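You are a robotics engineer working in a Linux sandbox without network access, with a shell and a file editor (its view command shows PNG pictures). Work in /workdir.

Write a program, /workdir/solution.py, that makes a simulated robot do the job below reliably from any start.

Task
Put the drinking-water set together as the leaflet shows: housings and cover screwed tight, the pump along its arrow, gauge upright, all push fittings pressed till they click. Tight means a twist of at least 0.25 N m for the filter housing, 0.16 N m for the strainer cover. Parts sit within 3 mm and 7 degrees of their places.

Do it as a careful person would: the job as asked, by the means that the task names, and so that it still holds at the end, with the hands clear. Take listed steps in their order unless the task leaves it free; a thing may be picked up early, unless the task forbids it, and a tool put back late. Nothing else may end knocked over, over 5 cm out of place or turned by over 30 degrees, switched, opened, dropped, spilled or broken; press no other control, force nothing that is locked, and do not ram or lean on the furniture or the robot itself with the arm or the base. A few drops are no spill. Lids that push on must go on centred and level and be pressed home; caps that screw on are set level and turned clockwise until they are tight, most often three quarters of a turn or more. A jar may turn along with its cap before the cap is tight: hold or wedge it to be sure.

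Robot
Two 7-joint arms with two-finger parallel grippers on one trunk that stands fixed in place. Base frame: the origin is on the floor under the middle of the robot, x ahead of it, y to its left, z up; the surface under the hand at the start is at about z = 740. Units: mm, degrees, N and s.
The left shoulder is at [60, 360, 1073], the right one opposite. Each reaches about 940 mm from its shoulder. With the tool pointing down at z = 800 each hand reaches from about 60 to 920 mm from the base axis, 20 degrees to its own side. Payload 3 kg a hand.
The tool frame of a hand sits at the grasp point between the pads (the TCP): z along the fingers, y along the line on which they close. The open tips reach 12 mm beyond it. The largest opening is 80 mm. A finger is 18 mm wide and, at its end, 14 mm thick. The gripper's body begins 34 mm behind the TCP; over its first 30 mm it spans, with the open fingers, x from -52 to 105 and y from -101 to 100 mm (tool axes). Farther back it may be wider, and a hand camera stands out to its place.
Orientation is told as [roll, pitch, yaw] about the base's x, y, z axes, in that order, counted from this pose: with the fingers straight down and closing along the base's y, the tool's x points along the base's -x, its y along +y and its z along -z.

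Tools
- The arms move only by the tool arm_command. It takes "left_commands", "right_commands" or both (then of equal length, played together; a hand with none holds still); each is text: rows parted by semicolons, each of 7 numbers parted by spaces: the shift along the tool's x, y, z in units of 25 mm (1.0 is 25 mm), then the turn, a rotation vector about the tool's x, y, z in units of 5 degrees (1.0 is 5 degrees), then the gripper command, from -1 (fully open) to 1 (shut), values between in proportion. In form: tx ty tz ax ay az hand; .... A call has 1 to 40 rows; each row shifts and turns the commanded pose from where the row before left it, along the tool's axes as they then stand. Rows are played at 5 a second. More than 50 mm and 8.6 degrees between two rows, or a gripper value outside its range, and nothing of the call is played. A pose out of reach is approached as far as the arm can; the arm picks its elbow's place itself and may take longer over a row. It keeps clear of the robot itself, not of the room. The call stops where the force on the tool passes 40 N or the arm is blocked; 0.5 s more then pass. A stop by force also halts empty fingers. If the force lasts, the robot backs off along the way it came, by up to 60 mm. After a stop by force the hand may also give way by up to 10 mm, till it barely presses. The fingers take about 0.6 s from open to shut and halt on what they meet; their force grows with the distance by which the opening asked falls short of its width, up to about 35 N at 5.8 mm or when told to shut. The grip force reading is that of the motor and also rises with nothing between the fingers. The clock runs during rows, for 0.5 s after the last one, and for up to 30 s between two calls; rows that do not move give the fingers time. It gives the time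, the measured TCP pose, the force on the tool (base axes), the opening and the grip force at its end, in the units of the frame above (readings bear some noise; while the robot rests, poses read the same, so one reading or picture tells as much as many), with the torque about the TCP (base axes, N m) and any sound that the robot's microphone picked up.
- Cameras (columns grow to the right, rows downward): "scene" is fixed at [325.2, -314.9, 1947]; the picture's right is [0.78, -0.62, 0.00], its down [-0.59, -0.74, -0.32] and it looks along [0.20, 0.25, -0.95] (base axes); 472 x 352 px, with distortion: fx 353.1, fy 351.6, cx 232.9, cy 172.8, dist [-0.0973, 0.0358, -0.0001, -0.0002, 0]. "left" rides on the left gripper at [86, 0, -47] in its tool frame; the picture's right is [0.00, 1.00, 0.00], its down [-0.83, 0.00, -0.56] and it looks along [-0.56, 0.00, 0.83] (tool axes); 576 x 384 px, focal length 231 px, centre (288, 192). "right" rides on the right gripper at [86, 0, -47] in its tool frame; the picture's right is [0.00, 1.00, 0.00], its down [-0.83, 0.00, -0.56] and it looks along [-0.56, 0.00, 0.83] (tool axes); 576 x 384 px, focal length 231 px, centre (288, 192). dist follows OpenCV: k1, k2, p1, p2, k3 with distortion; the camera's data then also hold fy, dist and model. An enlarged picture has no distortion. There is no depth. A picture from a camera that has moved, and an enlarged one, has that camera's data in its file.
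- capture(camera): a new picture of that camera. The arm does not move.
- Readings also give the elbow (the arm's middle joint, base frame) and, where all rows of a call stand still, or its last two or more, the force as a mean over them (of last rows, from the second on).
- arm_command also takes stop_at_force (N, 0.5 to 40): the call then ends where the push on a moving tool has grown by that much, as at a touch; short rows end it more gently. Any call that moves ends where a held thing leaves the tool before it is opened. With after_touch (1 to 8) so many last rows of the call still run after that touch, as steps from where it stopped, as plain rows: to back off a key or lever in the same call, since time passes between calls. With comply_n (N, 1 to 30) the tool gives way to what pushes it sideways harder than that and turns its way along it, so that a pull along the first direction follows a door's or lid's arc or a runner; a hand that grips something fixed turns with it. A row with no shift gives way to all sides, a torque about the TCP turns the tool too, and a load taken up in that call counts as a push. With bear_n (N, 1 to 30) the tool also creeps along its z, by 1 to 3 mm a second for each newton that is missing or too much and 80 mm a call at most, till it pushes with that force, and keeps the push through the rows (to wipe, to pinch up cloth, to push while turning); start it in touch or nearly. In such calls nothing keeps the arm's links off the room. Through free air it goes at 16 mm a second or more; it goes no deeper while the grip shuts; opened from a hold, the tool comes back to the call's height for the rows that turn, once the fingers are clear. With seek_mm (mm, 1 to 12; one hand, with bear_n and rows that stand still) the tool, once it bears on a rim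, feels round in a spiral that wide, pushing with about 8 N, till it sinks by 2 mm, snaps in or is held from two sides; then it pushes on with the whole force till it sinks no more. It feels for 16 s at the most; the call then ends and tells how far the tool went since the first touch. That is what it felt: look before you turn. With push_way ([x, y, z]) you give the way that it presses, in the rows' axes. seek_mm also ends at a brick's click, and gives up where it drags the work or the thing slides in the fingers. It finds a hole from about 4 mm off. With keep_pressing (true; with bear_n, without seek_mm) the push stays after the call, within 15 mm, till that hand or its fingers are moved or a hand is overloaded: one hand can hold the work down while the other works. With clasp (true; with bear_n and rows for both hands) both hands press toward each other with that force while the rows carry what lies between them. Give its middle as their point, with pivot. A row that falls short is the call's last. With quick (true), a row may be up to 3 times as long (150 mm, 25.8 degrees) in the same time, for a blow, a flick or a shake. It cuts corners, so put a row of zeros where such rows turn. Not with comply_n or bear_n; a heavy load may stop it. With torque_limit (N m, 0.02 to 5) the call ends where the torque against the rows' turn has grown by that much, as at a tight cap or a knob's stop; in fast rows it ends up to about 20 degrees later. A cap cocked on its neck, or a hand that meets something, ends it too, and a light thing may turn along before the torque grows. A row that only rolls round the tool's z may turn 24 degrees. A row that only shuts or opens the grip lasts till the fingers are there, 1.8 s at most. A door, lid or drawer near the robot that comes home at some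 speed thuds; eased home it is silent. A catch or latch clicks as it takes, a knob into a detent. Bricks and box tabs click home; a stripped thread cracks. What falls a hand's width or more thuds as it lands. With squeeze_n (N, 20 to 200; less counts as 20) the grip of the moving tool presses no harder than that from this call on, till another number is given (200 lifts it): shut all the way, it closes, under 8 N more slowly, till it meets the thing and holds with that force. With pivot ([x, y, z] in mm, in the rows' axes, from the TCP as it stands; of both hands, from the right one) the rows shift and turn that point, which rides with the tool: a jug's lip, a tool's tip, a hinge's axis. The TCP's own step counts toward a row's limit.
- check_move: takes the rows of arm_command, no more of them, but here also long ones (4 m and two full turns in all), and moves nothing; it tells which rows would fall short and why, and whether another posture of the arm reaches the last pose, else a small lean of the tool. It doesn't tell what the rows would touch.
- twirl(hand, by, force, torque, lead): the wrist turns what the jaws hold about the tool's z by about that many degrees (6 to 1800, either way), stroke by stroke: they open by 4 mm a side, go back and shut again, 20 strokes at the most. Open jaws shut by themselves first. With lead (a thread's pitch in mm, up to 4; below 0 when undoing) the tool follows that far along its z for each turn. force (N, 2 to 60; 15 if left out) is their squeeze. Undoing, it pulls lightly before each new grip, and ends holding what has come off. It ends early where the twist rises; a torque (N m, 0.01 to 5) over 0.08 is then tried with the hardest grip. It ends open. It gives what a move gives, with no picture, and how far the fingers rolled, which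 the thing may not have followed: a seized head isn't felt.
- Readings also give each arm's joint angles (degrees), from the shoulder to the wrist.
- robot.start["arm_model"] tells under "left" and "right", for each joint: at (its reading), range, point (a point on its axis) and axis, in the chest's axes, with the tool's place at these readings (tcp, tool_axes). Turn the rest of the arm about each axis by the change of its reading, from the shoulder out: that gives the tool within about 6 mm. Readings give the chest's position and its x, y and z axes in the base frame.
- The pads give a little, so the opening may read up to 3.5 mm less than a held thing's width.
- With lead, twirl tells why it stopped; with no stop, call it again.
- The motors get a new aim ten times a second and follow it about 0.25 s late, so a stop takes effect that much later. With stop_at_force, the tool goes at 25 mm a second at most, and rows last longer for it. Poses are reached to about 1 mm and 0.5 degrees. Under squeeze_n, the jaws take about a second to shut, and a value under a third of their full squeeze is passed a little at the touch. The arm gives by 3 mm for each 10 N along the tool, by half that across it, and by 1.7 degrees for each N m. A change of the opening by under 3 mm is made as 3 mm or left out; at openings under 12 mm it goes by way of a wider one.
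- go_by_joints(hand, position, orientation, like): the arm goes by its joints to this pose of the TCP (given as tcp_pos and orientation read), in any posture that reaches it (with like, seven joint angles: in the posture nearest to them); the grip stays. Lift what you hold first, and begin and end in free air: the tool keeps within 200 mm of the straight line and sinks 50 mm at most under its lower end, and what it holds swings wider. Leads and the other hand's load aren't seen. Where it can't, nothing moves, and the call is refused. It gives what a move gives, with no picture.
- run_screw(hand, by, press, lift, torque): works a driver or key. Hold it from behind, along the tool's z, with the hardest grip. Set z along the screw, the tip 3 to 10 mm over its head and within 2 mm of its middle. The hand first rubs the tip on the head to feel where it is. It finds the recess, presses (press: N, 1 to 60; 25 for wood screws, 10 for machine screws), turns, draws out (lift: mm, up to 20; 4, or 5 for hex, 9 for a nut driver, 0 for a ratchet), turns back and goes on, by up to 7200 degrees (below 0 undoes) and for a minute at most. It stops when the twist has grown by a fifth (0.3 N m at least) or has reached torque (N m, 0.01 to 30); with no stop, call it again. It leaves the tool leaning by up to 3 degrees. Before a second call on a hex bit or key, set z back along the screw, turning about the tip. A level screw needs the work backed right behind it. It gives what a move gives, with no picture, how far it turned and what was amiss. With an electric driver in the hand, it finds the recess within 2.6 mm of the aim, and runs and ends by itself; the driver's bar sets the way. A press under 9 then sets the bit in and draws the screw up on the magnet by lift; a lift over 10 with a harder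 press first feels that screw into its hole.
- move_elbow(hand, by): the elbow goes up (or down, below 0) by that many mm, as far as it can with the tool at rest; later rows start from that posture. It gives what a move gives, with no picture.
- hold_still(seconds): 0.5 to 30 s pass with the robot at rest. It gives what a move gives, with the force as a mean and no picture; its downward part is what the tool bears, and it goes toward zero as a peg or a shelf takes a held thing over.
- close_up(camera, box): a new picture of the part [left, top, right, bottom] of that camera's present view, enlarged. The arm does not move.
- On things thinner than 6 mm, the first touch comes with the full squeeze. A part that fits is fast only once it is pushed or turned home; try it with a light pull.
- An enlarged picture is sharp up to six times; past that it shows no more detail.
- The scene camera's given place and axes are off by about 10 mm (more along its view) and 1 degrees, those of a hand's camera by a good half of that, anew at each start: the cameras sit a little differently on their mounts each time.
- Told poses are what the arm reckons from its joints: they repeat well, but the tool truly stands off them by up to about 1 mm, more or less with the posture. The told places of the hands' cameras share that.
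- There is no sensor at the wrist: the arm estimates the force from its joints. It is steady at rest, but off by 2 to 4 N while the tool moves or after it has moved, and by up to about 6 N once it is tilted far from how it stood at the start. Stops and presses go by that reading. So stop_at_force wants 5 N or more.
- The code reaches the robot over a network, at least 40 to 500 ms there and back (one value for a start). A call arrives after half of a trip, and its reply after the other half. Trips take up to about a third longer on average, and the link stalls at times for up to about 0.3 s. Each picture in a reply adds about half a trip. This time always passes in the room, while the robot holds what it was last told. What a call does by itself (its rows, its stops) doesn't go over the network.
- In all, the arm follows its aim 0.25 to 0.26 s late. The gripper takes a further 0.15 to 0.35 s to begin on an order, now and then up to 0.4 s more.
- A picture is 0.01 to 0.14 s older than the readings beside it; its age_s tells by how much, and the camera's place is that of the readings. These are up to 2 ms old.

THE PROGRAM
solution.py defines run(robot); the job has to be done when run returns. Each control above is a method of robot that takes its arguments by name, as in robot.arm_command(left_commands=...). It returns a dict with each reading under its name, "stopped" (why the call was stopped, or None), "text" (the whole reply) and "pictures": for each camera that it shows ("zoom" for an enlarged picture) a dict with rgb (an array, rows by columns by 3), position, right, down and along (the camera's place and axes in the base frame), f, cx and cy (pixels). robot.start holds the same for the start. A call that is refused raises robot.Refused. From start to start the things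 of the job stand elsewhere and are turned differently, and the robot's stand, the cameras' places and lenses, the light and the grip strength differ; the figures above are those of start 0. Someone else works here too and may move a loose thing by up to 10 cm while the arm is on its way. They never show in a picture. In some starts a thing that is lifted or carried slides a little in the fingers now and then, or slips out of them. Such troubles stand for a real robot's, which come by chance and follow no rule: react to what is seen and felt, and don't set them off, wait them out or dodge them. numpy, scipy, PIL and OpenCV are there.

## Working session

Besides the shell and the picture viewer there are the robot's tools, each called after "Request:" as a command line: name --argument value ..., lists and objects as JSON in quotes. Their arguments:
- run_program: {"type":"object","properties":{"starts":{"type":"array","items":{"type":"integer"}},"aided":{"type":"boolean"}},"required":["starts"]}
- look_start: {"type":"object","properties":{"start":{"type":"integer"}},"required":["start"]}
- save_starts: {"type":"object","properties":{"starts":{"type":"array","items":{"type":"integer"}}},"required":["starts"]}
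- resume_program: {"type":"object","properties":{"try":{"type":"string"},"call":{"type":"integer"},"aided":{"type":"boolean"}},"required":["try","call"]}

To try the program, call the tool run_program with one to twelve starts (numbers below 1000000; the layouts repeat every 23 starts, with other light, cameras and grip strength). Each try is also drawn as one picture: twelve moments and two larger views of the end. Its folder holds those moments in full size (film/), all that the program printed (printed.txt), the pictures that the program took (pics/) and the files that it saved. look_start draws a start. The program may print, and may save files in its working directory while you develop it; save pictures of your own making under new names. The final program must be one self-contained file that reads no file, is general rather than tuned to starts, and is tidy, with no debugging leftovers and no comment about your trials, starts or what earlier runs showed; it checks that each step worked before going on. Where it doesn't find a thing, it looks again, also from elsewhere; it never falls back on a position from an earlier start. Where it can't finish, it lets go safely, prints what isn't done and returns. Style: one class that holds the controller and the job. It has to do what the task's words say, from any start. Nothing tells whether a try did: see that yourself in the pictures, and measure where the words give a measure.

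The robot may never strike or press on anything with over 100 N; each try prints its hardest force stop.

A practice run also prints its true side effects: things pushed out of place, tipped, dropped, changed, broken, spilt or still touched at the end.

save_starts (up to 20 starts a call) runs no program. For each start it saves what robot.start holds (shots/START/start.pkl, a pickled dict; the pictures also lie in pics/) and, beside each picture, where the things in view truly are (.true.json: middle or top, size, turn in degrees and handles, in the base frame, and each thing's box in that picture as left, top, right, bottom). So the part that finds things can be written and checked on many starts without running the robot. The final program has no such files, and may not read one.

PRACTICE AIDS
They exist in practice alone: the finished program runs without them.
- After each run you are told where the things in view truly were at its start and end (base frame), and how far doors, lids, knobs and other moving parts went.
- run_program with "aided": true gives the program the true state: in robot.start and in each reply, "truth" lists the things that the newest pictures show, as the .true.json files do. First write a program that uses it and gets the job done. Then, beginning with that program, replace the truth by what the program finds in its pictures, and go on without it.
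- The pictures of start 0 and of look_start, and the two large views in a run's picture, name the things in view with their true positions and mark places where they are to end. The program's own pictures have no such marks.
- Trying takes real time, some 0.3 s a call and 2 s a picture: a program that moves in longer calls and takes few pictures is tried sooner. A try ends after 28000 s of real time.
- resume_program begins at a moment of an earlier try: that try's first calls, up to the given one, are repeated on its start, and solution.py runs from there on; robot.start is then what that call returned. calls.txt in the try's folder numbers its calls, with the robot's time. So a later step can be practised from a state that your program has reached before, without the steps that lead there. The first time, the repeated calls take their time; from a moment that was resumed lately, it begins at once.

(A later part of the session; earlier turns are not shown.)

```bash
cd /workdir; cat src/70_job.py
```

```text
# ---------------------------------------------------------------- the controller and the job

SEARCH_ORDER = [BOARD, RING, RING, RING, RACK, PUMP, *CARTRIDGES[1:], LINK, LINK, *TAILS, GAUGE, CARTRIDGES[0], MESH,
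                HOUSING, HOUSING, HOUSING, COVER]
PARKS = {hand: pose((380, -520 * side, 1080), DOWN) for hand, side in SIDES.items()}


class Assembler:
    """Works with one hand at a time while the other one is parked."""

    def __init__(self, robot):
        self.robot, self.now = robot, robot.start
        self.hand, self.held, self.clicks = None, None, 0
        self.openings = dict.fromkeys(SIDES, 80.0)
        self.mounts, self.plates = dict.fromkeys(SIDES, np.eye(4)), {}
        self.things, self.floor, self.bench = [], TABLE + 115, None

    # ------------------------------------------------------------ moving

    def call(self, control, **arguments):
        self.now = getattr(self.robot, control)(**arguments)
        self.clicks += "snap" in str(self.now.get("heard"))
        return self.now["stopped"]

    def read(self, name):
        return np.array(self.now[f"{self.hand}_{name}"])

    def tool(self):
        return pose(self.read("tcp_pos"), Rotation.from_euler("xyz", self.read("orientation"), degrees=True).as_matrix() @ DOWN)

    def play(self, rows, **options):
        """Plays rows of shifts and turns with the grip as it is; tells why they were stopped, if they were."""
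        rows = [[*row, 1 - self.openings[self.hand] / 40] for row in rows]
        for first in range(0, len(rows), 40):
            if self.call("arm_command", **{self.hand + "_commands": rows_text(rows[first:first + 40])}, **options):
                break
        return self.now["stopped"]

    def line(self, tool, stride=30.0, **options):
        return self.play(rows_through([self.tool(), tool], stride), **options)

    def settle(self, tool):
        for _ in range(3):
            if is_near(tool, self.tool(), 0.5, 0.35) or self.line(tool):
                break

    def jaws(self, opening, **options):
        if opening != self.openings[self.hand]:
            self.openings[self.hand] = opening
            self.play(np.zeros((2, 6)), **options)

    def use(self, hand):
        if self.hand not in (None, hand):
            self.go(PARKS[self.hand])
        self.hand = hand

    def others(self, thing=None):
        return [other for other in self.things if other is not thing and not other.lost]

    def travel(self, tool, stride):
        if self.line(tool, stride):
            raise RuntimeError(f"the arm was stopped: {self.now['stopped']}")

    def go(self, tool, opening=None, detour=True):
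        """Takes the tool up, over everything and down to a pose; up there the jaws go to the opening."""
        load = carry(inverse(self.held.grip), self.held.thing.sort.shape.hull) if self.held else np.zeros((0, 3))
        maps = height_maps(self.others(self.held and self.held.thing), max(self.floor, TABLE + 62))
        openings = [self.read("grip_width")] + [opening] * (opening is not None)
        path = plan_route(maps, self.hand, self.read("joint angles"), tool, openings, load)
        if path is None or not self.follow(path, opening):
            if not detour:
                raise RuntimeError("there is no way for the arm")
            self.go(pose((480, -250 * SIDES[self.hand], 1080), DOWN), opening, False)
            return self.go(tool, opening, False)
        if not is_near(tool, self.tool(), 2, 1):
            self.travel(tool, 14)

    def follow(self, path, opening):
        """Goes up to the start of a way and along it, in pieces that are nearly straight; tells whether it got there."""
        tools, start = arm_at(self.hand, path).tool, 0
        rise = tools[0, 2, 3] - self.tool()[2, 3]
        if rise > 4:
            self.travel(shifted(self.tool(), rise * Z), 30)
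        if opening is not None:
            self.jaws(opening)
        for end in straight_pieces(tools[:, :3, 3]):
            angles = Rotation.from_matrix(tools[end, :3, :3] @ DOWN).as_euler("xyz", degrees=True)
            try:
                if self.call("go_by_joints", hand=self.hand, position=tools[end, :3, 3].tolist(), orientation=angles.tolist(), like=path[end].tolist()):
                    raise RuntimeError(f"the arm was stopped: {self.now['stopped']}")
            except self.robot.Refused:
                self.play(rows_through([self.tool(), *tools[end:start:-3][::-1]], 30))
            if not is_near(tools[end], self.tool(), 12, 6):
                return False
            start = end
        return True

    def go_to_best(self, tools, opening, others, extras=0.0, above=0.0):
        """Goes, with the hand that it suits best, over the easiest of the tool poses; gives its number."""
        costs = tool_costs(height_maps(others, self.floor), tools, opening, opening) + extras + self.change_costs()[:, None]
        if not np.isfinite(costs.min()):
            raise RuntimeError("there is no room for the hand")
        side, number = np.unravel_index(costs.argmin(), costs.shape)
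        self.use(list(SIDES)[side])
        self.go(shifted(tools[number], above * Z), None if self.held else opening)
        return number

    def change_costs(self):
        return np.array([0.0 if hand == self.hand else 0.8 for hand in SIDES])

    def own_hand(self):
        """Costs that rule out the other hand."""
        return np.array([[0.0 if hand == self.hand else np.inf] for hand in SIDES])

    # ------------------------------------------------------------ looking

    def view_of(self, picture):
        view = make_view(picture, self.mounts[self.hand])
        view.blockers = [(finger_solids(self.read("grip_width"), 1.5), self.tool())]
        return view

    def look(self):
        return self.view_of(self.robot.capture(camera=self.hand)["pictures"][self.hand])

    def zoom(self, point, reach, thing=None):
        """An enlarged view round a point, in which all other things count as hiding what lies behind them."""
        camera = self.tool() @ CAMERA @ self.mounts[self.hand]
        half = np.clip(FOCAL * reach / norm(point - camera[:3, 3]), 32, PICTURE[1] / 2) * PICTURE / PICTURE[1]
        centre = np.clip(pixels(Record(camera=camera, f=FOCAL, centre=PICTURE / 2), point), half, PICTURE - half)
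        box = [int(value) for value in np.r_[centre - half, centre + half]]
        view = self.view_of(self.robot.close_up(camera=self.hand, box=box)["pictures"]["zoom"])
        view.blockers += [(other.sort.solids, other.frame) for other in self.others(thing) if norm(other.frame[:3, 3] - point) < 300]
        return view

    def measure(self, thing, spread, strictness=1.0):
        """Takes a close look at a resting thing and corrects its pose; tells whether it was there."""
        sort = thing.sort
        view = self.zoom(carry(thing.frame, sort.shape.middle), 1.25 * sort.shape.reach + 10, thing)
        fits = fit_twins([view], sort, thing.frame, spread)
        lead = thing.lead + fits[0].score - fits[-1].score
        fit = fits[0] if lead >= 0 else fits[-1]
        if sort is GAUGE:
            fit = fit_part([view], sort, face_label(view, fit.frame), spread)
        seen = fit.score > sort.plain * strictness
        if seen:
            thing.frame, thing.lead = on_table(sort, fit.frame), min(abs(lead), 0.1)
        return seen

    def sight_seat(self, view, step, held=None):
        """Corrects where this hand takes the plate to be, from a view of a step's place."""
        blockers = [blocker for blocker in view.blockers if blocker[0] is not BASE.solids] + ([(held.sort.solids, held.frame)] if held else [])
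        plate = self.plates[self.hand]
        fit = fit_pose([Record(**{**vars(view), "blockers": blockers})], PLATE, plate, (1.2, 1.2, 0.6, 0.05, 0.05, 0.1),
                       pivot=carry(plate, (*step.at, 20)), spans=(4, 2, 1.5), contrast=7.0, guesses=100)
        return fit.frame if fit.score > 0.3 else plate

    def overview(self, hand, middle):
        """Views of one side of the table, and of the plate from round about."""
        side, views = SIDES[hand], []
        self.use(hand)
        for point, bearing, slant, distance in (((500, middle[1] - 20 * side, TABLE), 10, 8, 390), ((500, middle[1] - 380 * side, TABLE), 0, 5, 420),
                                                ((800, middle[1] - 380 * side, TABLE), 0, 32, 470), ((820, middle[1] - 80 * side, TABLE), 12, 30, 440),
                                                (middle, -20, 48, 260), (middle, 70, 40, 270), (middle, 130, 20, 290)):
            outward = wrap(heading(point - SHOULDERS[hand]) - bearing * side)
            tools = np.array([looking(point, bearing * side + share * outward, slant + share * (52 - slant), distance + 150 * share)
                              for share in np.linspace(0, 1, 7)])
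            possible = np.isfinite(tool_costs(height_maps(self.others(), self.floor), tools, 80, 80)[list(SIDES).index(hand)])
            if possible.any():
                self.go(tools[possible.argmax()], 80.0)
                views.append(self.look())
        return views

    def look_round(self, point, count=2):
        """Views of a point from different sides."""
        ways = np.array([(bearing, slant, distance) for bearing in range(0, 360, 30) for slant in (10, 25, 40, 52) for distance in (260, 360, 500)], float)
        tools, views = np.array([looking(point, *way) for way in ways]), []
        target = Record(camera=pose(np.append(point[:2], TABLE + 12)), blockers=[(other.sort.solids, other.frame) for other in self.others()])
        extras = ways[:, 1] / 30 + ways[:, 2] / 100 + 4 * blocked(target, (tools @ CAMERA)[:, :3, 3])
        for _ in range(count):
            number = self.go_to_best(tools, 80.0, self.others(), extras)
            extras = extras + 3 * ramp(np.abs(wrap(ways[:, 0] - ways[number, 0])), 90, 0)
            views.append(self.look())
        return views

    def prepare(self, views, thing=None):
        """Sorts the pixels of views by colour, leaving out the known things."""
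        for view in views:
            view.blockers[1:] = [(other.sort.solids, other.frame) for other in self.others(thing) if other.sort.name in (BASE.name, LEAFLET.name, BOARD.name)]
            paint(view, self.bench)
        for other in self.others(thing):
            if other.sort is not RACK or thing is None or thing.sort is not RING:
                set_aside(views, other.sort.solids, other.frame)
        return views

    def survey(self):
        """Finds the plate, gauges both cameras on it and finds everything else."""
        for hand in SIDES:
            self.use(hand)
        for point in ((560, -60, TABLE), (640, -200, TABLE), (640, 100, TABLE)):
            self.go(looking(point, 10, 10, 400))
            view = self.look()
            found = fit_pose([view], PLATE, find_plate(view), (10, 10, 6, 0.7, 0.7, 1.2), spans=(20, 10, 5, 3), guesses=1500)
            if found.score > 0.42:
                break
        else:
            raise RuntimeError("the base plate wasn't found")
        plate, views = pose(np.append(found.frame[:2, 3], PLATE_TOP), turn(heading(found.frame[:3, 0]) * Z)), []
        for hand in ("right", "left"):
            own = self.overview(hand, plate[:3, 3])
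            gauged = calibrate(own, plate)
            if gauged is None:
                raise RuntimeError("the base plate can't be measured")
            self.mounts[hand], self.plates[hand] = gauged.mount, gauged.plate
            for view in own:
                view.camera = view.told @ gauged.mount
            views += own[:4]
        self.bench = plate[:2, 3] + np.array([(-410, -675), (420, 675)])
        self.note(BASE, self.plates["right"])
        self.note(LEAFLET, find_leaflet(self.prepare(views), plate).frame)
        self.prepare(views)
        for sort in SEARCH_ORDER:
            hit = match(views, sort, sort.rests[:1 + sort.shape.clear], sort.level, self.bench)
            if hit and not hit.sure:
                views += self.prepare(self.look_round(hit.frame[:3, 3]))
            if not (hit and hit.sure):
                hit = match(views, sort, sort.rests, sort.level, self.bench)
            self.note(sort, hit.frame if hit and hit.sure else None)
            if hit and hit.sure:
                set_aside(views, sort.solids, hit.frame)
        self.floor = TABLE

    def note(self, sort, frame):
        self.things.append(Record(sort=sort, frame=frame, lost=frame is None, loose=bool(sort.holds), faint=False, lead=0.0,
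                                  failed=[], doubts=np.zeros(2 * len(sort.holds) + 2)))

    def best_match(self, views, sort):
        hits = filter(None, (match(views, sort, sort.rests, level, self.bench) for level in {sort.level, TABLE}))
        return max(hits, key=lambda hit: hit.share + 1.5 * hit.score, default=None)

    def seek(self, thing):
        """Looks for a thing that isn't where it was expected: first near by, then all over the table."""
        print(f"looking for the {thing.sort.name}")
        thing.lost, self.floor, views, seen = True, TABLE + 115, [], []
        try:
            for attempt in range(thing.frame is None, 3):
                if attempt:
                    hand = sorted(SIDES, key=lambda hand: thing.frame is None or norm(thing.frame[:3, 3] - SHOULDERS[hand]))[attempt - 1]
                    views += self.prepare(self.overview(hand, self.plates[hand][:3, 3]), thing)
                else:
                    seen.append(np.append(thing.frame[:2, 3], TABLE))
                    views += self.prepare(self.look_round(seen[-1]), thing)
                hit = self.best_match(views, thing.sort)
                if hit and all(norm(hit.frame[:3, 3] - point) > 100 for point in seen):
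                    seen.append(hit.frame[:3, 3])
                    views += self.prepare(self.look_round(seen[-1]), thing)
                    hit = self.best_match(views, thing.sort)
                if hit and hit.sure:
                    thing.frame, thing.lost, thing.lead = hit.frame, False, 0.0
                    return
        finally:
            self.floor = TABLE

    # ------------------------------------------------------------ deciding

    def goal_of(self, step, height=None, plate=None):
        return (self.plates["right"] if plate is None else plate) @ pose((*step.at, step.release if height is None else height))

    def built_before(self, step):
        """The parts that will stand on the plate by the time of a step."""
        return [Record(sort=earlier.sort, frame=self.goal_of(earlier, earlier.seat)) for earlier in STEPS[:step.number]]

    def leg_for(self, thing, step, others, lay=False):
        sort = thing.sort
        start = pick_costs(others, thing)
        starting = start.costs + thing.doubts + np.repeat(self.change_costs(), len(start.holds))
        leg = plan_leg(others + self.built_before(step) * lay, sort, start.holds, starting, self.goal_of(step), lay)
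        return leg and Record(**vars(leg), thing=thing, step=step, tool=start.tools[leg.mode], act=self.bring)
< truncated lines 278-377 >
...y):
        sort = leg.thing.sort
        holds = [Record(**{**vars(leg.hold), "frame": self.held.grip})] + sort.holds
        starting = np.where(np.arange(2 * len(holds)) == len(holds) * list(SIDES).index(self.hand), 0, np.inf)
        new = plan_leg(self.others(leg.thing), sort, holds, starting, self.goal_of(leg.step), lay)
        if new is None:
            raise RuntimeError(f"the {sort.name} sits badly in the fingers")
        leg.hold, leg.last, leg.target = new.hold, new.last, new.target

    def bring(self, leg):
        """Carries a thing to its place or to a spot on the table; tells whether it is at its place."""
        thing, step, misses = leg.thing, leg.step, 0
        if not self.take(leg):
            return False
        for _ in range(8):
            hover = step.entry + 8 - step.release if leg.last else 20
            self.go(shifted(leg.target @ self.held.grip, hover * Z))
            view = self.check_hold(25)
            if view is None:
                raise RuntimeError(f"the {thing.sort.name} has slipped out")
            if not is_near(leg.hold.frame, self.held.grip, 5, 5):
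                self.replan_held(leg, not leg.last)
                continue
            target = leg.target
            if leg.last:
                target = self.sight_seat(view, step, thing) @ inverse(self.plates["right"]) @ target
            short = self.lower(target @ self.held.grip, hover, misses)
            if short < (11 if thing.sort is RING else 3) or not leg.last:
                thing.frame = target
                self.let_go(leg.hold.release)
                return leg.last
            self.line(shifted(target @ self.held.grip, hover * Z), 8)
            misses += 1
            if misses == 2 and thing.sort.shape.clear and short > 30:
                print(f"the {thing.sort.name} seems to be upside down")
                self.held.grip, thing.lead = thing.sort.twin @ self.held.grip, 0.2
                self.replan_held(leg, True)
            elif misses == 3:
                thing.doubts[leg.mode] += 6
                self.replan_held(leg, True)
        raise RuntimeError(f"the {thing.sort.name} can't be put down")

    def lower(self, tool, hover, feel=False):
        """Sets the held thing straight down and gives how far it fell short; with feel, it feels round for the way in."""
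        self.settle(shifted(tool, hover * Z))
        if hover > 40 and not self.line(shifted(tool, 14 * Z), 4, stop_at_force=8):
            self.settle(shifted(tool, 14 * Z))
        for attempt in range(2):
            if attempt and feel:
                self.play(np.zeros((2, 6)), bear_n=8, seek_mm=4, push_way=(-self.tool()[2, :3]).tolist())
            self.line(shifted(self.tool(), (tool[2, 3] - 3 - self.tool()[2, 3]) * Z), 2, stop_at_force=7)
            if self.tool()[2, 3] < tool[2, 3] + 3:
                break
        return self.tool()[2, 3] - tool[2, 3]

    def let_go(self, opening):
        """Opens the jaws and leaves. Beside a cup they sink a little first, which strips it off a pad that it clings to."""
        thing, tool, self.held = self.held.thing, self.tool(), None
        self.jaws(opening)
        if thing.sort.shape.clear:
            room = headroom(height_maps(self.others())[:1], hand_points(tool[None], opening)).item()
            self.line(shifted(tool, -np.clip(room - 2, 2, 8) * Z), 3, stop_at_force=9)
        self.line(backed_off(tool), 12)
        self.line(shifted(self.tool(), 25 * Z))

    def strip(self, thing):
        """Looks whether a ring clings to one of the open pads, and if so pulls it off against its head; tells whether it did."""
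        tool, aside = self.tool(), self.read("grip_width") / 2 - 25
        view = self.zoom(tool[:3, 3], 60, thing)
        guesses = [tool @ pose((0, side * aside, 7), turn(tilt * Y) @ DOWN) for side in (-1, 1) for tilt in range(-45, 46, 15)]
        fit = best_of(fit_part([view], RING, guess, (3, 3, 3, 6, 6, 0.1)) for guess in guesses)
        if fit.score < 0.45:
            return False
        print("the ring clings to a pad")
        grip, slope = inverse(fit.frame) @ tool, np.degrees(np.cross(fit.frame[:3, 2], Z))
        ways = np.array([(yaw, share) for yaw in range(0, 360, 15) for share in (1, 0.7, 0.4)])
        tools = pose(thing.frame[:3, 3] + 12 * Z, about(2, ways[:, 0]) @ turn(np.outer(ways[:, 1], slope)) @ fit.frame[:3, :3]) @ grip
        pulled = tools @ pose(12 * np.sign(inverse(grip)[1, 3]) * Y)
        extras = self.own_hand() + 4 * (1 - ways[:, 1]) + np.where(reach_left(tools) > 0, 0, np.inf)
        number = self.go_to_best(pulled, self.openings[self.hand], self.others(thing), extras, above=45)
        self.lower(tools[number], 35, True)
        self.line(shifted(self.tool(), (pulled - tools)[number, :3, 3]), 2, stop_at_force=30)
        self.line(shifted(self.tool(), 60 * Z), 6)
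        return True

    def tuck(self, thing, step):
        """Strokes a ring that hangs on its head down, one fingertip on its high side; tells whether it lies on the plate."""
        seat, yaws = thing.frame, np.arange(0, 360, 15)
        tools, tried = self.goal_of(step, step.seat) @ pose(17.5 * Z, about(2, yaws) @ DOWN), np.zeros(len(yaws))
        for attempt in range(12):
            view = self.zoom(seat[:3, 3], 50, thing)
            flat, hanging = fit_part([view], RING, seat, (1.5, 1.5, 1.5, 1, 1, 0.1)), fit_hanging(view, seat)
            if flat.score > max(0.38, hanging.score) and is_near(seat, flat.frame, 3, 4):
                return True
            if hanging.score < 0.38 and self.strip(thing):
                continue
            if hanging.score < 0.38 and attempt > 2:
                break
            high = unit(-hanging.frame[:3, 2] * (1, 1, 0))
            number = self.go_to_best(tools, 47.0, self.others(thing), tried + 6 * np.abs(tools[:, :3, 0] @ high), above=35)
            tried[number] += 2
            tool = pose(seat[:3, 3] + 17.5 * Z - high, tools[number, :3, :3])
            self.settle(shifted(tool, 22 * Z))
            if self.line(shifted(tool, -2 * Z), 2, stop_at_force=9) and self.tool()[2, 3] > tool[2, 3] + 4:
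                drag = [*(high @ tool[:3, :3] * 0.7 / 25), 0, 0, 0]
                self.play(np.outer([0, 0, 1, 1, 1, 1, 0, 0, 0, -1, -1, -1, -1], drag), bear_n=16)
            self.line(shifted(tool, 50 * Z), 15)
        return False

    def screw(self, thing, step):
        """Turns a housing or the cover down till it is tight, coming anew if the hand is thrown off; tells whether it is."""
        hold, yaws, turned = thing.sort.holds[0], np.arange(0, 360, 10), 0.0
        tools, opening = self.goal_of(step) @ pose(axes=about(2, yaws)) @ hold.frame, hold.width + 18.0
        lowest = shifted(tools, (step.seat - step.release) * Z)
        free = headroom(height_maps(self.others(thing), filled=thing)[:1], hand_points(lowest, opening))[0] > 0
        arcs = np.array([np.abs(wrap(yaws[~free] - yaw)).min(initial=110) - 10 for yaw in yaws])
        seventh = np.array([posture(hand, lowest).joints[:, 6] for hand in SIDES])
        arcs = np.minimum(arcs, np.minimum(seventh - LIMITS[0, 6], LIMITS[1, 6] - seventh) - 35)
        extras = np.where(arcs >= 20, -arcs / 15, np.inf)
        for _ in range(5):
            number = self.go_to_best(lowest, opening, self.others(thing), extras, above=55)
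            extras[:, number] += 1
            arc = arcs[list(SIDES).index(self.hand), number]
            plate = self.sight_seat(self.zoom(carry(self.plates[self.hand], (*step.at, 20)), 110, thing), step, thing)
            turned, tight = self.wind(step, plate @ inverse(self.plates["right"]) @ tools[number] @ pose(axes=turn(-arc * Z)), 2 * arc, turned)
            self.line(shifted(self.tool(), 55 * Z), 15)
            if tight and turned > 0.8 * step.turns:
                return True
        return False

    def wind(self, step, top, stroke, turned):
        """Comes down round a cup and turns it stroke by stroke, following its thread; gives its whole turn and whether it is tight."""
        def start():
            return shifted(top, -THREAD_PITCH * min(turned, step.turns) / 360 * Z)

        opening = self.openings[self.hand]
        self.line(shifted(start(), 40 * Z))
        self.line(start(), 5, stop_at_force=9)
        while turned < 2 * step.turns and is_near(start(), self.tool(), 4, 3):
            self.settle(start())
            stopped = self.call("twirl", hand=self.hand, by=float(stroke), force=15, torque=step.torque, lead=THREAD_PITCH)
            rolled, self.openings[self.hand] = self.now.get("fingers rolled", 0), float(self.read("grip_width"))
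            turned += rolled
            astray = norm((self.tool() - top)[:2, 3]) > 3.5
            if astray or self.openings[self.hand] < opening - 10:
                self.jaws(opening)
            if astray or "torque asked" in str(stopped) or rolled < 3:
                return turned, "torque asked" in str(stopped)
            self.play(np.tile([0, 0, 0, 0, 0, -rolled / 50], (10, 1)))
            self.line(start())
        return turned, False

    def press(self, thing, step):
        """Presses a fitting home with the shut fingertips; tells whether it clicked."""
        leans = [np.eye(3)] + [turn(tilt * axis) for tilt in (6, 12, 20) for axis in (X, -X, Y, -Y)]
        axes = np.array([turn(yaw * Z) @ DOWN @ lean for yaw in range(0, 360, 15) for lean in leans])
        tilts = angle_between(axes[:, :, 2], -Z)
        for point in thing.sort.presses * 2:
            if self.clicks:
                break
            top = carry(self.goal_of(step, step.seat), point)
            tools = pose(top - 12.3 * axes[:, :, 2], axes)
            clear = headroom(height_maps([thing])[:1], hand_points(shifted(tools, 9 * Z), 0))[0] > 0
            tool = tools[self.go_to_best(tools, 0.0, self.others(thing), np.where(clear, tilts / 6, np.inf), above=20)]
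            plate = self.sight_seat(self.zoom(top - 25 * Z, 70, thing), step, thing)
            tool = plate @ inverse(self.plates["right"]) @ tool
            self.settle(shifted(tool, 15 * Z))
            self.line(shifted(tool, -4 * Z), 2, stop_at_force=6)
            for force in (16, 24, 30):
                if not self.clicks:
                    self.play(np.zeros((8, 6)), bear_n=force, push_way=(-self.tool()[2, :3]).tolist())
            self.line(shifted(self.tool(), 25 * Z), 10)
        return self.clicks > 0

    # ------------------------------------------------------------ the job

    def carry_out(self, move):
        """Makes a move and tells whether the thing is now at its place; one that fell over that place and isn't found is taken to be."""
        try:
            return move.act(move)
        except RuntimeError as mishap:
            print(mishap)
        self.play(np.zeros((3, 6)))
        if self.held and self.check_hold(25):
            move.thing.doubts[move.mode] += 4
            self.set_down()
            return False
        self.held = None
        self.seek(move.thing)
        if move.last and move.thing.lost and norm((move.thing.frame - move.target)[:2, 3]) < 20:
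            move.thing.frame = move.target
            return True
        return False

    def set_down(self):
        """Puts the held thing on the table as it is."""
        thing, axes = self.held.thing, (self.tool() @ inverse(self.held.grip))[:3, :3]
        spots = lay_poses(height_maps(self.others(thing)), thing.sort)
        tools = np.array([resting(thing.sort.shape, axes, spot[:3, 3], TABLE) for spot in spots]) @ self.held.grip
        tool = tools[self.go_to_best(tools, self.openings[self.hand], self.others(thing), self.own_hand(), above=20)]
        self.lower(tool, 20)
        thing.frame = self.tool() @ inverse(self.held.grip)
        self.let_go(min(80.0, float(self.read("grip_width")) + (38 if thing.sort is RING else 20)))

    def clear_the_back(self):
        """Brings forward the parts that the growing set would shut in."""
        fixed = [thing for thing in self.others() if not thing.loose]
        for thing in sorted((thing for thing in self.others() if thing.loose), key=lambda thing: -thing.sort.shape.reach):
            step = last_step(thing.sort)
            for _ in range(7):
                if thing.lost or pick_cost(fixed + self.built_before(step), thing) < min(pick_cost(fixed, thing), 20) + 1.5:
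                    break
                move = self.next_move([thing], step, lay=True)
                if move is None:
                    break
                self.carry_out(move)

    def fasten(self, thing, step):
        """Makes a part fast that was let go at its place; tells whether it is, or gives None if it has to be taken again."""
        seat = thing.frame = shifted(thing.frame, (step.landing - step.release) * Z)
        seen = step.finish in (None, "press") and self.measure(thing, (1.5, 1.5, 1.5, 1, 1, 2))
        if seen and not is_near(seat, thing.frame, 4, 5):
            return None
        if getattr(self, step.finish)(thing, step) if step.finish else seen:
            return True
        self.seek(thing)
        return False if thing.lost else None

    def mount(self, step):
        """Does one step of the leaflet; tells whether it is sure to be done."""
        for _ in range(14):
            things = [thing for thing in self.things if thing.sort is step.sort and thing.loose]
            if all(thing.lost for thing in things):
                self.seek(things[0])
            move = self.next_move([thing for thing in things if not thing.lost], step)
            if move is None:
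                break
            self.clicks = 0
            done = self.fasten(move.thing, step) if self.carry_out(move) else None
            if done is not None:
                move.thing.frame, move.thing.loose, move.thing.lost = self.goal_of(step, step.seat), False, False
                return done
        raise RuntimeError(f"the {step.sort.name} can't be brought to its place")

    def run(self):
        undone = list(STEPS)
        try:
            self.survey()
            self.clear_the_back()
            for step in STEPS:
                if self.mount(step):
                    undone = [other for other in undone if other is not step]
                    print(f"{step.sort.name}: in place")
        except (RuntimeError, self.robot.Refused) as trouble:
            print(f"stopped: {trouble}")
        self.withdraw()
        print("not done: " + ", ".join(step.sort.name for step in undone) if undone else "the set is together")

    def withdraw(self):
        """Sets down what the hand still holds and takes the hand away."""
        try:
            if self.held:
                self.set_down()
            self.go(PARKS[self.hand])
        except (RuntimeError, self.robot.Refused) as trouble:
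            print(f"the hand stays where it is: {trouble}")


def run(robot):
    Assembler(robot).run()
```

```bash
cd /workdir; sed -n 268,380p src/70_job.py
```

```text
    def built_before(self, step):
        """The parts that will stand on the plate by the time of a step."""
        return [Record(sort=earlier.sort, frame=self.goal_of(earlier, earlier.seat)) for earlier in STEPS[:step.number]]

    def leg_for(self, thing, step, others, lay=False):
        sort = thing.sort
        start = pick_costs(others, thing)
        starting = start.costs + thing.doubts + np.repeat(self.change_costs(), len(start.holds))
        leg = plan_leg(others + self.built_before(step) * lay, sort, start.holds, starting, self.goal_of(step), lay)
        return leg and Record(**vars(leg), thing=thing, step=step, tool=start.tools[leg.mode], act=self.bring)

    def move_for(self, thing, step, others, lay=False):
        """A carry for a thing, or else a push after which it can be taken."""
        leg = self.leg_for(thing, step, others, lay)
        if leg or np.isfinite(pick_cost(others, thing)):
            return leg
        push = plan_push(others, thing)
        return push and Record(**vars(push), thing=thing, last=False, act=self.shove)

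    def next_move(self, things, step, lay=False):
        """The best next move for any of the like things, or one that takes a neighbour out of their way."""
        legs = [self.leg_for(thing, step, self.others(thing), lay) for thing in things]
        if any(legs):
            return min(filter(None, legs), key=lambda leg: leg.cost)
        for thing in things:
            others, places = self.others(thing), np.array([thing.frame[:3, 3], self.goal_of(step)[:3, 3]])
            near = sorted((other for other in others if other.loose), key=lambda other: norm(other.frame[:3, 3] - places).min())[:4]
            for plan in (self.leg_for, self.move_for):
                for gone in [[]] + [[other] for other in near] + [near]:
                    move = plan(thing, step, [other for other in others if not any(other is one for one in gone)], lay)
                    if move and not gone:
                        return move
                    for other in gone if move else ():
                        aside = self.leg_for(other, last_step(other.sort), self.others(other), lay=True)
                        if aside:
                            return aside
        return None

    # ------------------------------------------------------------ handling

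    def approach(self, move, opening):
        """Comes over a thing and checks on it; gives the tool's pose for the move, or None if it has to be planned anew."""
        thing, expected = move.thing, move.thing.frame
        self.use(move.hand)
        self.go(shifted(backed_off(move.tool), 35 * Z), opening)
        if not self.measure(thing, (4, 4, 0.7, 0.3, 0.3, 5), 0.6 if thing.faint else 1.4):
            self.seek(thing)
            thing.faint = norm(carry(thing.frame, thing.sort.shape.middle) - carry(expected, thing.sort.shape.middle)) < 8
            return None
        tool = thing.frame @ inverse(expected) @ move.tool
        possible = np.isfinite(tool_costs(height_maps(self.others(thing)), tool[None], opening, opening)[list(SIDES).index(self.hand), 0])
        return tool if is_near(expected, thing.frame, *((5, 7) if possible else (1.2, 1.5))) else None

    def shove(self, push):
        tool = self.approach(push, push.opening)
        if tool is not None:
            tool = pose(np.append(tool[:2, 3], push.tool[2, 3]), push.tool[:3, :3])
            self.line(shifted(tool, 60 * Z))
            self.line(tool, 5, stop_at_force=10)
            if self.tool()[2, 3] < tool[2, 3] + 3:
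                way = push.end[:3, 3] - push.tool[:3, 3]
                self.line(shifted(self.tool(), way), 4, stop_at_force=14)
                self.line(shifted(self.tool(), -4 * unit(way)))
                push.thing.frame = push.target
            self.line(shifted(self.tool(), 70 * Z))
            self.seek(push.thing)

    def take(self, leg):
        """Picks a thing up; tells whether it is held."""
        thing, hold = leg.thing, leg.hold
        tool = self.approach(leg, hold.opening)
        if tool is None:
            return False
        thing.faint = False
        self.line(backed_off(tool))
        self.settle(backed_off(tool))
        for _ in range(2):
            if not self.line(tool, 5, stop_at_force=9):
                self.settle(tool)
                break
        if is_near(tool, self.tool(), 3, 3):
            self.jaws(RING_SQUASHED if thing.sort is RING else 0.0, squeeze_n=thing.sort.squeeze)
            if thing.sort is RING or abs(self.read("grip_width") - hold.width + 1) < 4.5:
                grip = hold.frame @ pose((inverse(tool) @ self.tool())[:3, 3] * (1, 0, 1))
                self.held = Record(thing=thing, grip=grip, width=self.read("grip_width"))
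                self.line(backed_off(self.tool(), 15), 5)
                return True
            self.jaws(hold.opening)
        thing.failed.append(tool)
        self.line(backed_off(self.tool()))
        return False

    def check_hold(self, reach):
        """Corrects how the held thing sits in the fingers; gives the view, or None if the thing is gone."""
        thing, tool = self.held.thing, self.tool()
        sort, thing.frame = thing.sort, tool @ inverse(self.held.grip)
        if self.read("grip_width") < self.held.width - 6:
            return None
        view = self.zoom(carry(thing.frame, sort.shape.middle) - reach / 2 * Z, 1.15 * sort.shape.reach + reach / 2 + 8, thing)
        squash = np.diag([1, self.held.width / (2 * sort.solids[0].half[0]) if sort is RING else 1, 1, 1])
        options = dict(axes=tool[:3, :3], pivot=tool[:3, 3])
        firm = fit_twins([view], sort, thing.frame @ squash, (1.2, 0.7, 1.2, 0.5, 1, 0.5), spans=(3, 2, 1.5), guesses=100, **options)
        slid = fit_part([view], sort, thing.frame @ squash, (6, 0.7, 6, 1, 8, 1), (14, 6, 3, 1.5), guesses=2000, **options)
        fit = (firm[0], slid, firm[-1])[np.argmax([firm[0].score, slid.score - 0.06, firm[-1].score - 0.04 - thing.lead])]
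        if fit.score > sort.plain:
            thing.frame = fit.frame @ inverse(squash)
            self.held.grip = inverse(thing.frame) @ tool
        return view if fit.score > sort.plain or sort is not RING else None

    def replan_held(self, leg, lay):
        sort = leg.thing.sort
        holds = [Record(**{**vars(leg.hold), "frame": self.held.grip})] + sort.holds
        starting = np.where(np.arange(2 * len(holds)) == len(holds) * list(SIDES).index(self.hand), 0, np.inf)
```

```bash
cd /workdir; ls runs | tail -8; cat runs/058*/trace.txt | tail -70; cat dev/mk.py; cat dev/trace.py
```

```text
054_start36
054_start39
054_start40
054_start58
055_start39
056_start39
057_start39
058_start39
    fit pic2  score 0.61 n183 [ 1.  -3.4 -1.5  1.5  2.   0. ]
    fit pic2  score 0.30 n180 [-0.9 -2.4 -2.5  0.6 -0.   0. ]
    fit pic2  score 0.19 n161 [-1.6  0.2  1.7  2.   2.4  0. ]
    fit pic2  score 0.24 n172 [ 0.7 -2.6 -2.2 -3.2 -6.4 -0. ]
the ring clings to a pad
      . arm_command {'stop_at_force': 7} c=39 t=129.8 tcp [ 715.8 -127.3  792.9] F [-1.2  0.8  0.8] w 65.9 heard None rolled None STOP the force on the tool changed by as much as was 
      . arm_command {'bear_n': 8, 'seek_mm': 4, 'push_way': [-0.11840396830650092, -0.013863963494734483, 0.9928687178099074]} c=40 t=133.3 tcp [ 715.3 -127.1  777.7] F [1.6 0.1 0.5] w 65.9 heard None rolled None STOP it sank and bears again, or is held from two sid
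    < lower True off [-1.  -0.3 -3. ] F [1.8 0.  0. ]
    fit pic3  score 0.13 n153 [-1.5  0.3  0.3 -0.1 -0.1  0. ]
    hanging 0.19 high at -112
    fit pic4  score 0.20 n151 [ 1.8 -1.1 -2.2  1.1 -1.3 -0. ]
    fit pic4  score 0.17 n179 [ 0.9 -0.8 -1.8  1.2  1.5 -0. ]
    fit pic4  score 0.20 n192 [ 0.2  0.2  2.4  1.8 -7.2 -0. ]
    fit pic4  score 0.21 n193 [-1.9 -1.1  1.6  0.6 -2.7  0. ]
    fit pic4  score 0.24 n195 [-0.6 -2.   2.2 -3.4 -2.3 -0. ]
    fit pic4  score 0.24 n162 [-1.8 -1.6  3.6  0.5  2.4 -0. ]
    fit pic4  score 0.24 n161 [-1.9 -2.1 -0.3 -3.1  5.8 -0. ]
    fit pic4  score 0.21 n138 [-1.7 -2.6  0.4  1.7  2.4 -0. ]
    fit pic4  score 0.24 n175 [-2.8 -1.5  1.6  1.  -2.8 -0. ]
    fit pic4  score 0.36 n180 [-0.8 -3.2  1.4 -1.9 -2.7  0. ]
    fit pic4  score 0.44 n184 [-0.7 -3.1 -3.1 -1.2 -5.6  0. ]
    fit pic4  score 0.27 n188 [-1.8 -0.3 -2.5 -0.7 -0.5 -0. ]
    fit pic4  score 0.23 n154 [-3.8 -2.   1.9  0.9  0.9  0. ]
    fit pic4  score 0.22 n160 [-2.7 -0.6  1.2  4.3  0.   0. ]
    fit pic5  score 0.13 n145 [ 1.6 -0.8 -0.4  0.2  0.  -0. ]
    hanging 0.19 high at 121
    fit pic6  score 0.20 n135 [ 0.8 -0.5 -1.  -1.9  3.1 -0. ]
    fit pic6  score 0.18 n159 [ 0.8 -0.5  1.5 -3.2 -0.1 -0. ]
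    fit pic6  score 0.17 n165 [-0.2 -0.2 -1.9  1.6  3.2  0. ]
    fit pic6  score 0.19 n162 [ 0.4 -0.   0.4 -1.6 -2.1 -0. ]
    fit pic6  score 0.23 n154 [ 2.2 -0.5  2.1  2.8 -0.9 -0. ]
    fit pic6  score 0.33 n142 [-0.8  0.7  0.4 -1.9 -0.   0. ]
    fit pic6  score 0.44 n140 [ 2.3  1.9  1.7 -4.4 -8.9  0. ]
    fit pic6  score 0.18 n120 [ 0.7 -0.4 -0.3  1.6  2.1  0. ]
    fit pic6  score 0.14 n163 [ 1.4 -0.4  2.1 -1.3  1.5 -0. ]
    fit pic6  score 0.16 n167 [-1.1 -0.6 -0.3  0.4  3.4 -0. ]
    fit pic6  score 0.24 n159 [ 0.  -0.6  1.1  3.9 -1.1  0. ]
    fit pic6  score 0.26 n161 [-0.7  0.7  3.7  3.9 -0.4 -0. ]
    fit pic6  score 0.37 n143 [-0.7  0.   0.5 -2.8 -0.   0. ]
    fit pic6  score 0.43 n141 [ 2.9  1.4  1.4 -3.5 -9.3  0. ]
    fit pic7  score 0.11 n106 [ 0.5  0.2 -1.  -0.1  0.1  0. ]
    hanging 0.18 high at -97
    fit pic8  score 0.21 n123 [0.6 0.1 0.1 1.6 2.7 0. ]
    fit pic8  score 0.16 n161 [-1.2 -0.6  1.2 -1.5  1.1 -0. ]
    fit pic8  score 0.17 n167 [ 0.3 -0.6  1.3  4.5 -3.1  0. ]
    fit pic8  score 0.21 n173 [-4.5 -0.9  1.2  1.9  6.7 -0. ]
    fit pic8  score 0.21 n158 [-1.8  2.9 -1.7  4.2  0.1 -0. ]
    fit pic8  score 0.12 n141 [ 0.5  0.   0.6 -1.9  2.7  0. ]
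    fit pic8  score 0.18 n149 [-1.5  0.2 -1.3 -0.9  8.3 -0. ]
    fit pic8  score 0.19 n132 [-1.   0.3 -0.9 -0.4  2.9  0. ]
    fit pic8  score 0.17 n159 [-1.   0.5  0.6  2.  -1.6  0. ]
    fit pic8  score 0.17 n157 [2.5 0.7 1.6 1.8 1.5 0. ]
    fit pic8  score 0.20 n173 [-3.4  1.1 -0.8  3.4  5.4 -0. ]
    fit pic8  score 0.20 n163 [-0.9  0.5 -0.9  5.9 -2.  -0. ]
    fit pic8  score 0.13 n140 [ 0.8  0.   1.3 -0.3  1.6 -0. ]
    fit pic8  score 0.19 n153 [-2.8  0.9 -1.5 -1.2  6.1 -0. ]
  < tuck False
  > seek t=171 c=66 seal ring
looking for the seal ring
    > look_round t=171 c=66 [ 712.8 -137.8  740. ]
    match seal ring None
    match seal ring None
    match seal ring None
    match seal ring None
    match seal ring None
    match seal ring None
  < seek True [ 712.8 -137.8  762.9] ax[  0.   0. 100.] yaw0
< fasten False [ 0.2  0.  -1.2]
False
cpu 7 calls 102
"""mk.py [rundir call] [--until N] : builds a traced solution.py (optionally resuming from a saved state)"""
import sys,glob,pickle,re,os,py_compile
a=sys.argv[1:]; until=99
if '--until' in a: i=a.index('--until'); until=int(a[i+1]); del a[i:i+2]
res=''; exp=''
if '--exp' in a: i=a.index('--exp'); exp=open(a[i+1]).read(); del a[i:i+2]
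if a:
    d=glob.glob('/workdir/runs/%s*'%a[0])[0]; st=pickle.load(open(glob.glob(d+'/**/state%04d.pkl'%int(a[1]),recursive=True)[0],'rb')); st['calls']=int(a[1])
    st['first']=sum(1 for n,f,l,loose in st['things'] if not loose)-4
    for h in ('mounts','plates'): st[h]={k:v.tolist() for k,v in st[h].items()}
    res=pickle.dumps(st,protocol=2) and None
    import numpy as np
    for h in ('mounts','plates'): st[h]={k:np.array(v) for k,v in st[h].items()}
    res=pickle.dumps(st).hex()
src=''.join(open(f).read() for f in sorted(glob.glob('/workdir/src/*.py')))
open('/workdir/solution.py','w').write(src+open('/workdir/dev/trace.py').read()+'RESUME=%r\nUNTIL=%d\n'%(res,until)+exp)
py_compile.compile('/workdir/solution.py',doraise=True)


# ---------------- dev tracing
import time as _time, pickle as _pickle, traceback as _tb
np.set_printoptions(precision=1, suppress=True, linewidth=220)
_D = [0]
_N = [0]
_PIC = [0]
def _f(fr):
    if fr is None: return 'None'
    return '%s ax%s yaw%.0f' % (fr[:3, 3], np.round(fr[:3, 2] * 100), heading(fr[:3, 0]))
def _desc(t): return '%d%s%s' % (round(angle_between(t[:3, 2], -Z)), '' if abs(t[2, 0]) < .05 else 'h' if t[2, 0] > 0 else 'l', 'r' if abs(t[2, 1]) > .1 else '')
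import builtins as _b
_LOG = []
def _p(*a):
    with open('trace.txt', 'a') as f: f.write('  ' * _D[0] + ' '.join(str(x) for x in a) + '\n')
def print(*a):
    with open('trace.txt', 'a') as f: f.write(' '.join(str(x) for x in a) + '\n')
    if not str(a[0]).endswith('in place'): _b.print(*a)
def _wrap(name, before=None, after=None):
    old = getattr(Assembler, name)
    def new(s, *a, **k):
        if before: _p('>', name, 't=%.0f c=%d' % (s.now['time'], _N[0]), before(s, *a, **k))
        _D[0] += 1
        try: r = old(s, *a, **k)
        finally: _D[0] -= 1
        if after: _p('<', name, after(s, r, *a, **k))
        return r
    setattr(Assembler, name, new)
_oldcall = Assembler.call
def _call(s, control, **k):
    _N[0] += 1
    try: r = _oldcall(s, control, **k)
    except s.robot.Refused as e:
        _p('REFUSED', control, e); raise
    o = {a: b for a, b in k.items() if not a.endswith('commands') and a not in ('position', 'orientation', 'like', 'hand')}
    if r or s.now.get('heard') or control == 'twirl' or 'bear_n' in o or 'squeeze_n' in o:
        _p('.', control, o, 'c=%d t=%.1f' % (_N[0], s.now['time']), 'tcp', s.read('tcp_pos'), 'F', s.read('force'), 'w', s.read('grip_width'), 'heard', s.now.get('heard'), 'rolled', s.now.get('fingers rolled'), 'STOP', r and r.split(': ')[-1][:48])
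    return r
Assembler.call = _call
_oldview = Assembler.view_of
def _view(s, p):
    _N[0] += 1; _PIC[0] += 1
    return _oldview(s, p)
Assembler.view_of = _view
_LOUD = [0]
_oldfit = fit_pose
_FITS = []
def fit_pose(views, model, frame, spread, **k):
    r = _oldfit(views, model, frame, spread, **k)
    if _LOUD[0]:
        _p('fit pic%d' % _PIC[0], 'plate' if model is PLATE else '', 'score %.2f n%d' % (r.score, r.count), r.values)
        v = views[0]
        im = np.clip(v.rgb[:, :, ::-1], 0, 255).astype('u1').copy()
        for q in seen_edges(v, model, r.frame).spots: cv2.circle(im, tuple((q * 8).round().astype(int).tolist()), 5, (0, 255, 255), -1, cv2.LINE_AA, 3)
        _FITS.append(1); cv2.imwrite('f%03d_%d.jpg' % (_PIC[0], len(_FITS)), im, [1, 80])
    return r
def _loud(name):
    old = getattr(Assembler, name)
    def new(s, *a, **k):
        _LOUD[0] += 1
        try: return old(s, *a, **k)
        finally: _LOUD[0] -= 1
    setattr(Assembler, name, new)
for _n in ('measure', 'sight_seat', 'check_hold', 'tuck'): _loud(_n)
def _state(s):
    return dict(mounts=s.mounts, plates=s.plates, bench=s.bench, hand=s.hand, openings=s.openings, things=[(t.sort.name, t.frame, t.lost, t.loose) for t in s.things])
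def _save(s, *a, **k):
    _pickle.dump(_state(s), open('state%04d.pkl' % _N[0], 'wb')); return ''
_wrap('survey', lambda s: '', lambda s, r: _save(s) + str({h: (s.mounts[h][:3, 3], turn_of(s.mounts[h][:3, :3]), _f(s.plates[h])) for h in SIDES}) + ''.join('\n    %s %s' % (t.sort.name, _f(t.frame)) for t in s.things))
_wrap('mount', lambda s, st: _save(s) + '%d %s' % (st.number, st.sort.name), lambda s, r, st: r)
_wrap('bring', lambda s, l: '%s %s %s>%s mode %d cost %.1f last %s from %s to %s' % (l.thing.sort.name, l.hand, _desc(l.tool), _desc(l.target @ l.hold.frame), l.mode, l.cost, l.last, _f(l.thing.frame), _f(l.target)), lambda s, r, l: r)
_wrap('shove', lambda s, p: '%s %s %s open %d by %s' % (p.thing.sort.name, p.hand, _desc(p.tool), p.opening, (p.target - p.thing.frame)[:3, 3]), lambda s, r, p: _f(p.thing.frame))
_wrap('take', None, lambda s, r, l: '%s %s w %s' % (r, _f(l.thing.frame), s.read('grip_width')))
_wrap('seek', lambda s, t: t.sort.name, lambda s, r, t: '%s %s' % (t.lost, _f(t.frame)))
_wrap('lower', None, lambda s, r, tool, *a, **k: '%s off %s F %s' % (r < 3, (s.tool() - tool)[:3, 3], s.read('force')))
_wrap('tuck', lambda s, *a: '', lambda s, r, *a: r)
_wrap('fasten', None, lambda s, r, t, st: '%s %s' % (r, carry(inverse(s.goal_of(st, st.seat, s.plates[s.hand])), t.frame[:3, 3])))
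_wrap('replan_held', lambda s, l, lay: 'grip off %s %s' % ((s.held.grip - l.hold.frame)[:3, 3], turn_of(l.hold.frame[:3, :3].T @ s.held.grip[:3, :3])), lambda s, r, l, lay: l.last)
_wrap('screw', lambda s, *a: '', lambda s, r, *a: r)
_wrap('press', lambda s, *a: '', lambda s, r, *a: r)
_wrap('set_down', lambda s: '')
_wrap('look_round', lambda s, p, *a: p)
_oldhang = fit_hanging
def fit_hanging(v, seat):
    l, _LOUD[0] = _LOUD[0], 0
    r = _oldhang(v, seat); _LOUD[0] = l
    _p('hanging %.2f high at %.0f' % (r.score, heading(-r.frame[:3, 2]))); return r
_oldmatch = match
def match(views, sort, *a):
    h = _oldmatch(views, sort, *a)
    _p('match', sort.name, h and '%.2f %.2f %s %s' % (h.share, h.score, h.sure, _f(h.frame)))
    return h
_oldcal = calibrate
def calibrate(v, p):
    r = _oldcal(v, p); _p('calibrate', len(v), r and (r.score, r.values, np.sqrt(np.diag(r.doubt)))); return r
_KINDS = {k.name: k for k in [BASE, LEAFLET] + SEARCH_ORDER}
def run(robot):
    s = Assembler(robot)
    try:
        if RESUME:
            st = _pickle.loads(bytes.fromhex(RESUME))
            def survey():
                s.mounts, s.plates, s.bench, s.hand, s.openings, s.floor = st['mounts'], st['plates'], st['bench'], st['hand'], st['openings'], TABLE
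                for name, fr, lost, loose in st['things']:
                    s.note(_KINDS[name], fr); s.things[-1].lost, s.things[-1].loose = lost, loose
            s.survey = survey
            _N[0] = st['calls']
            if st['first']: s.clear_the_back = lambda: None
        else: st = dict(first=0)
        old = s.mount
        s.mount = lambda step: old(step) if st['first'] <= step.number < UNTIL else step.number == UNTIL and _save(s) or True
        if 'experiment' in globals(): s.survey(); experiment(s)
        else: s.run()
    except Exception:
        print(_tb.format_exc())
    print('cpu %.0f calls %d' % (_time.process_time(), _N[0]))
```

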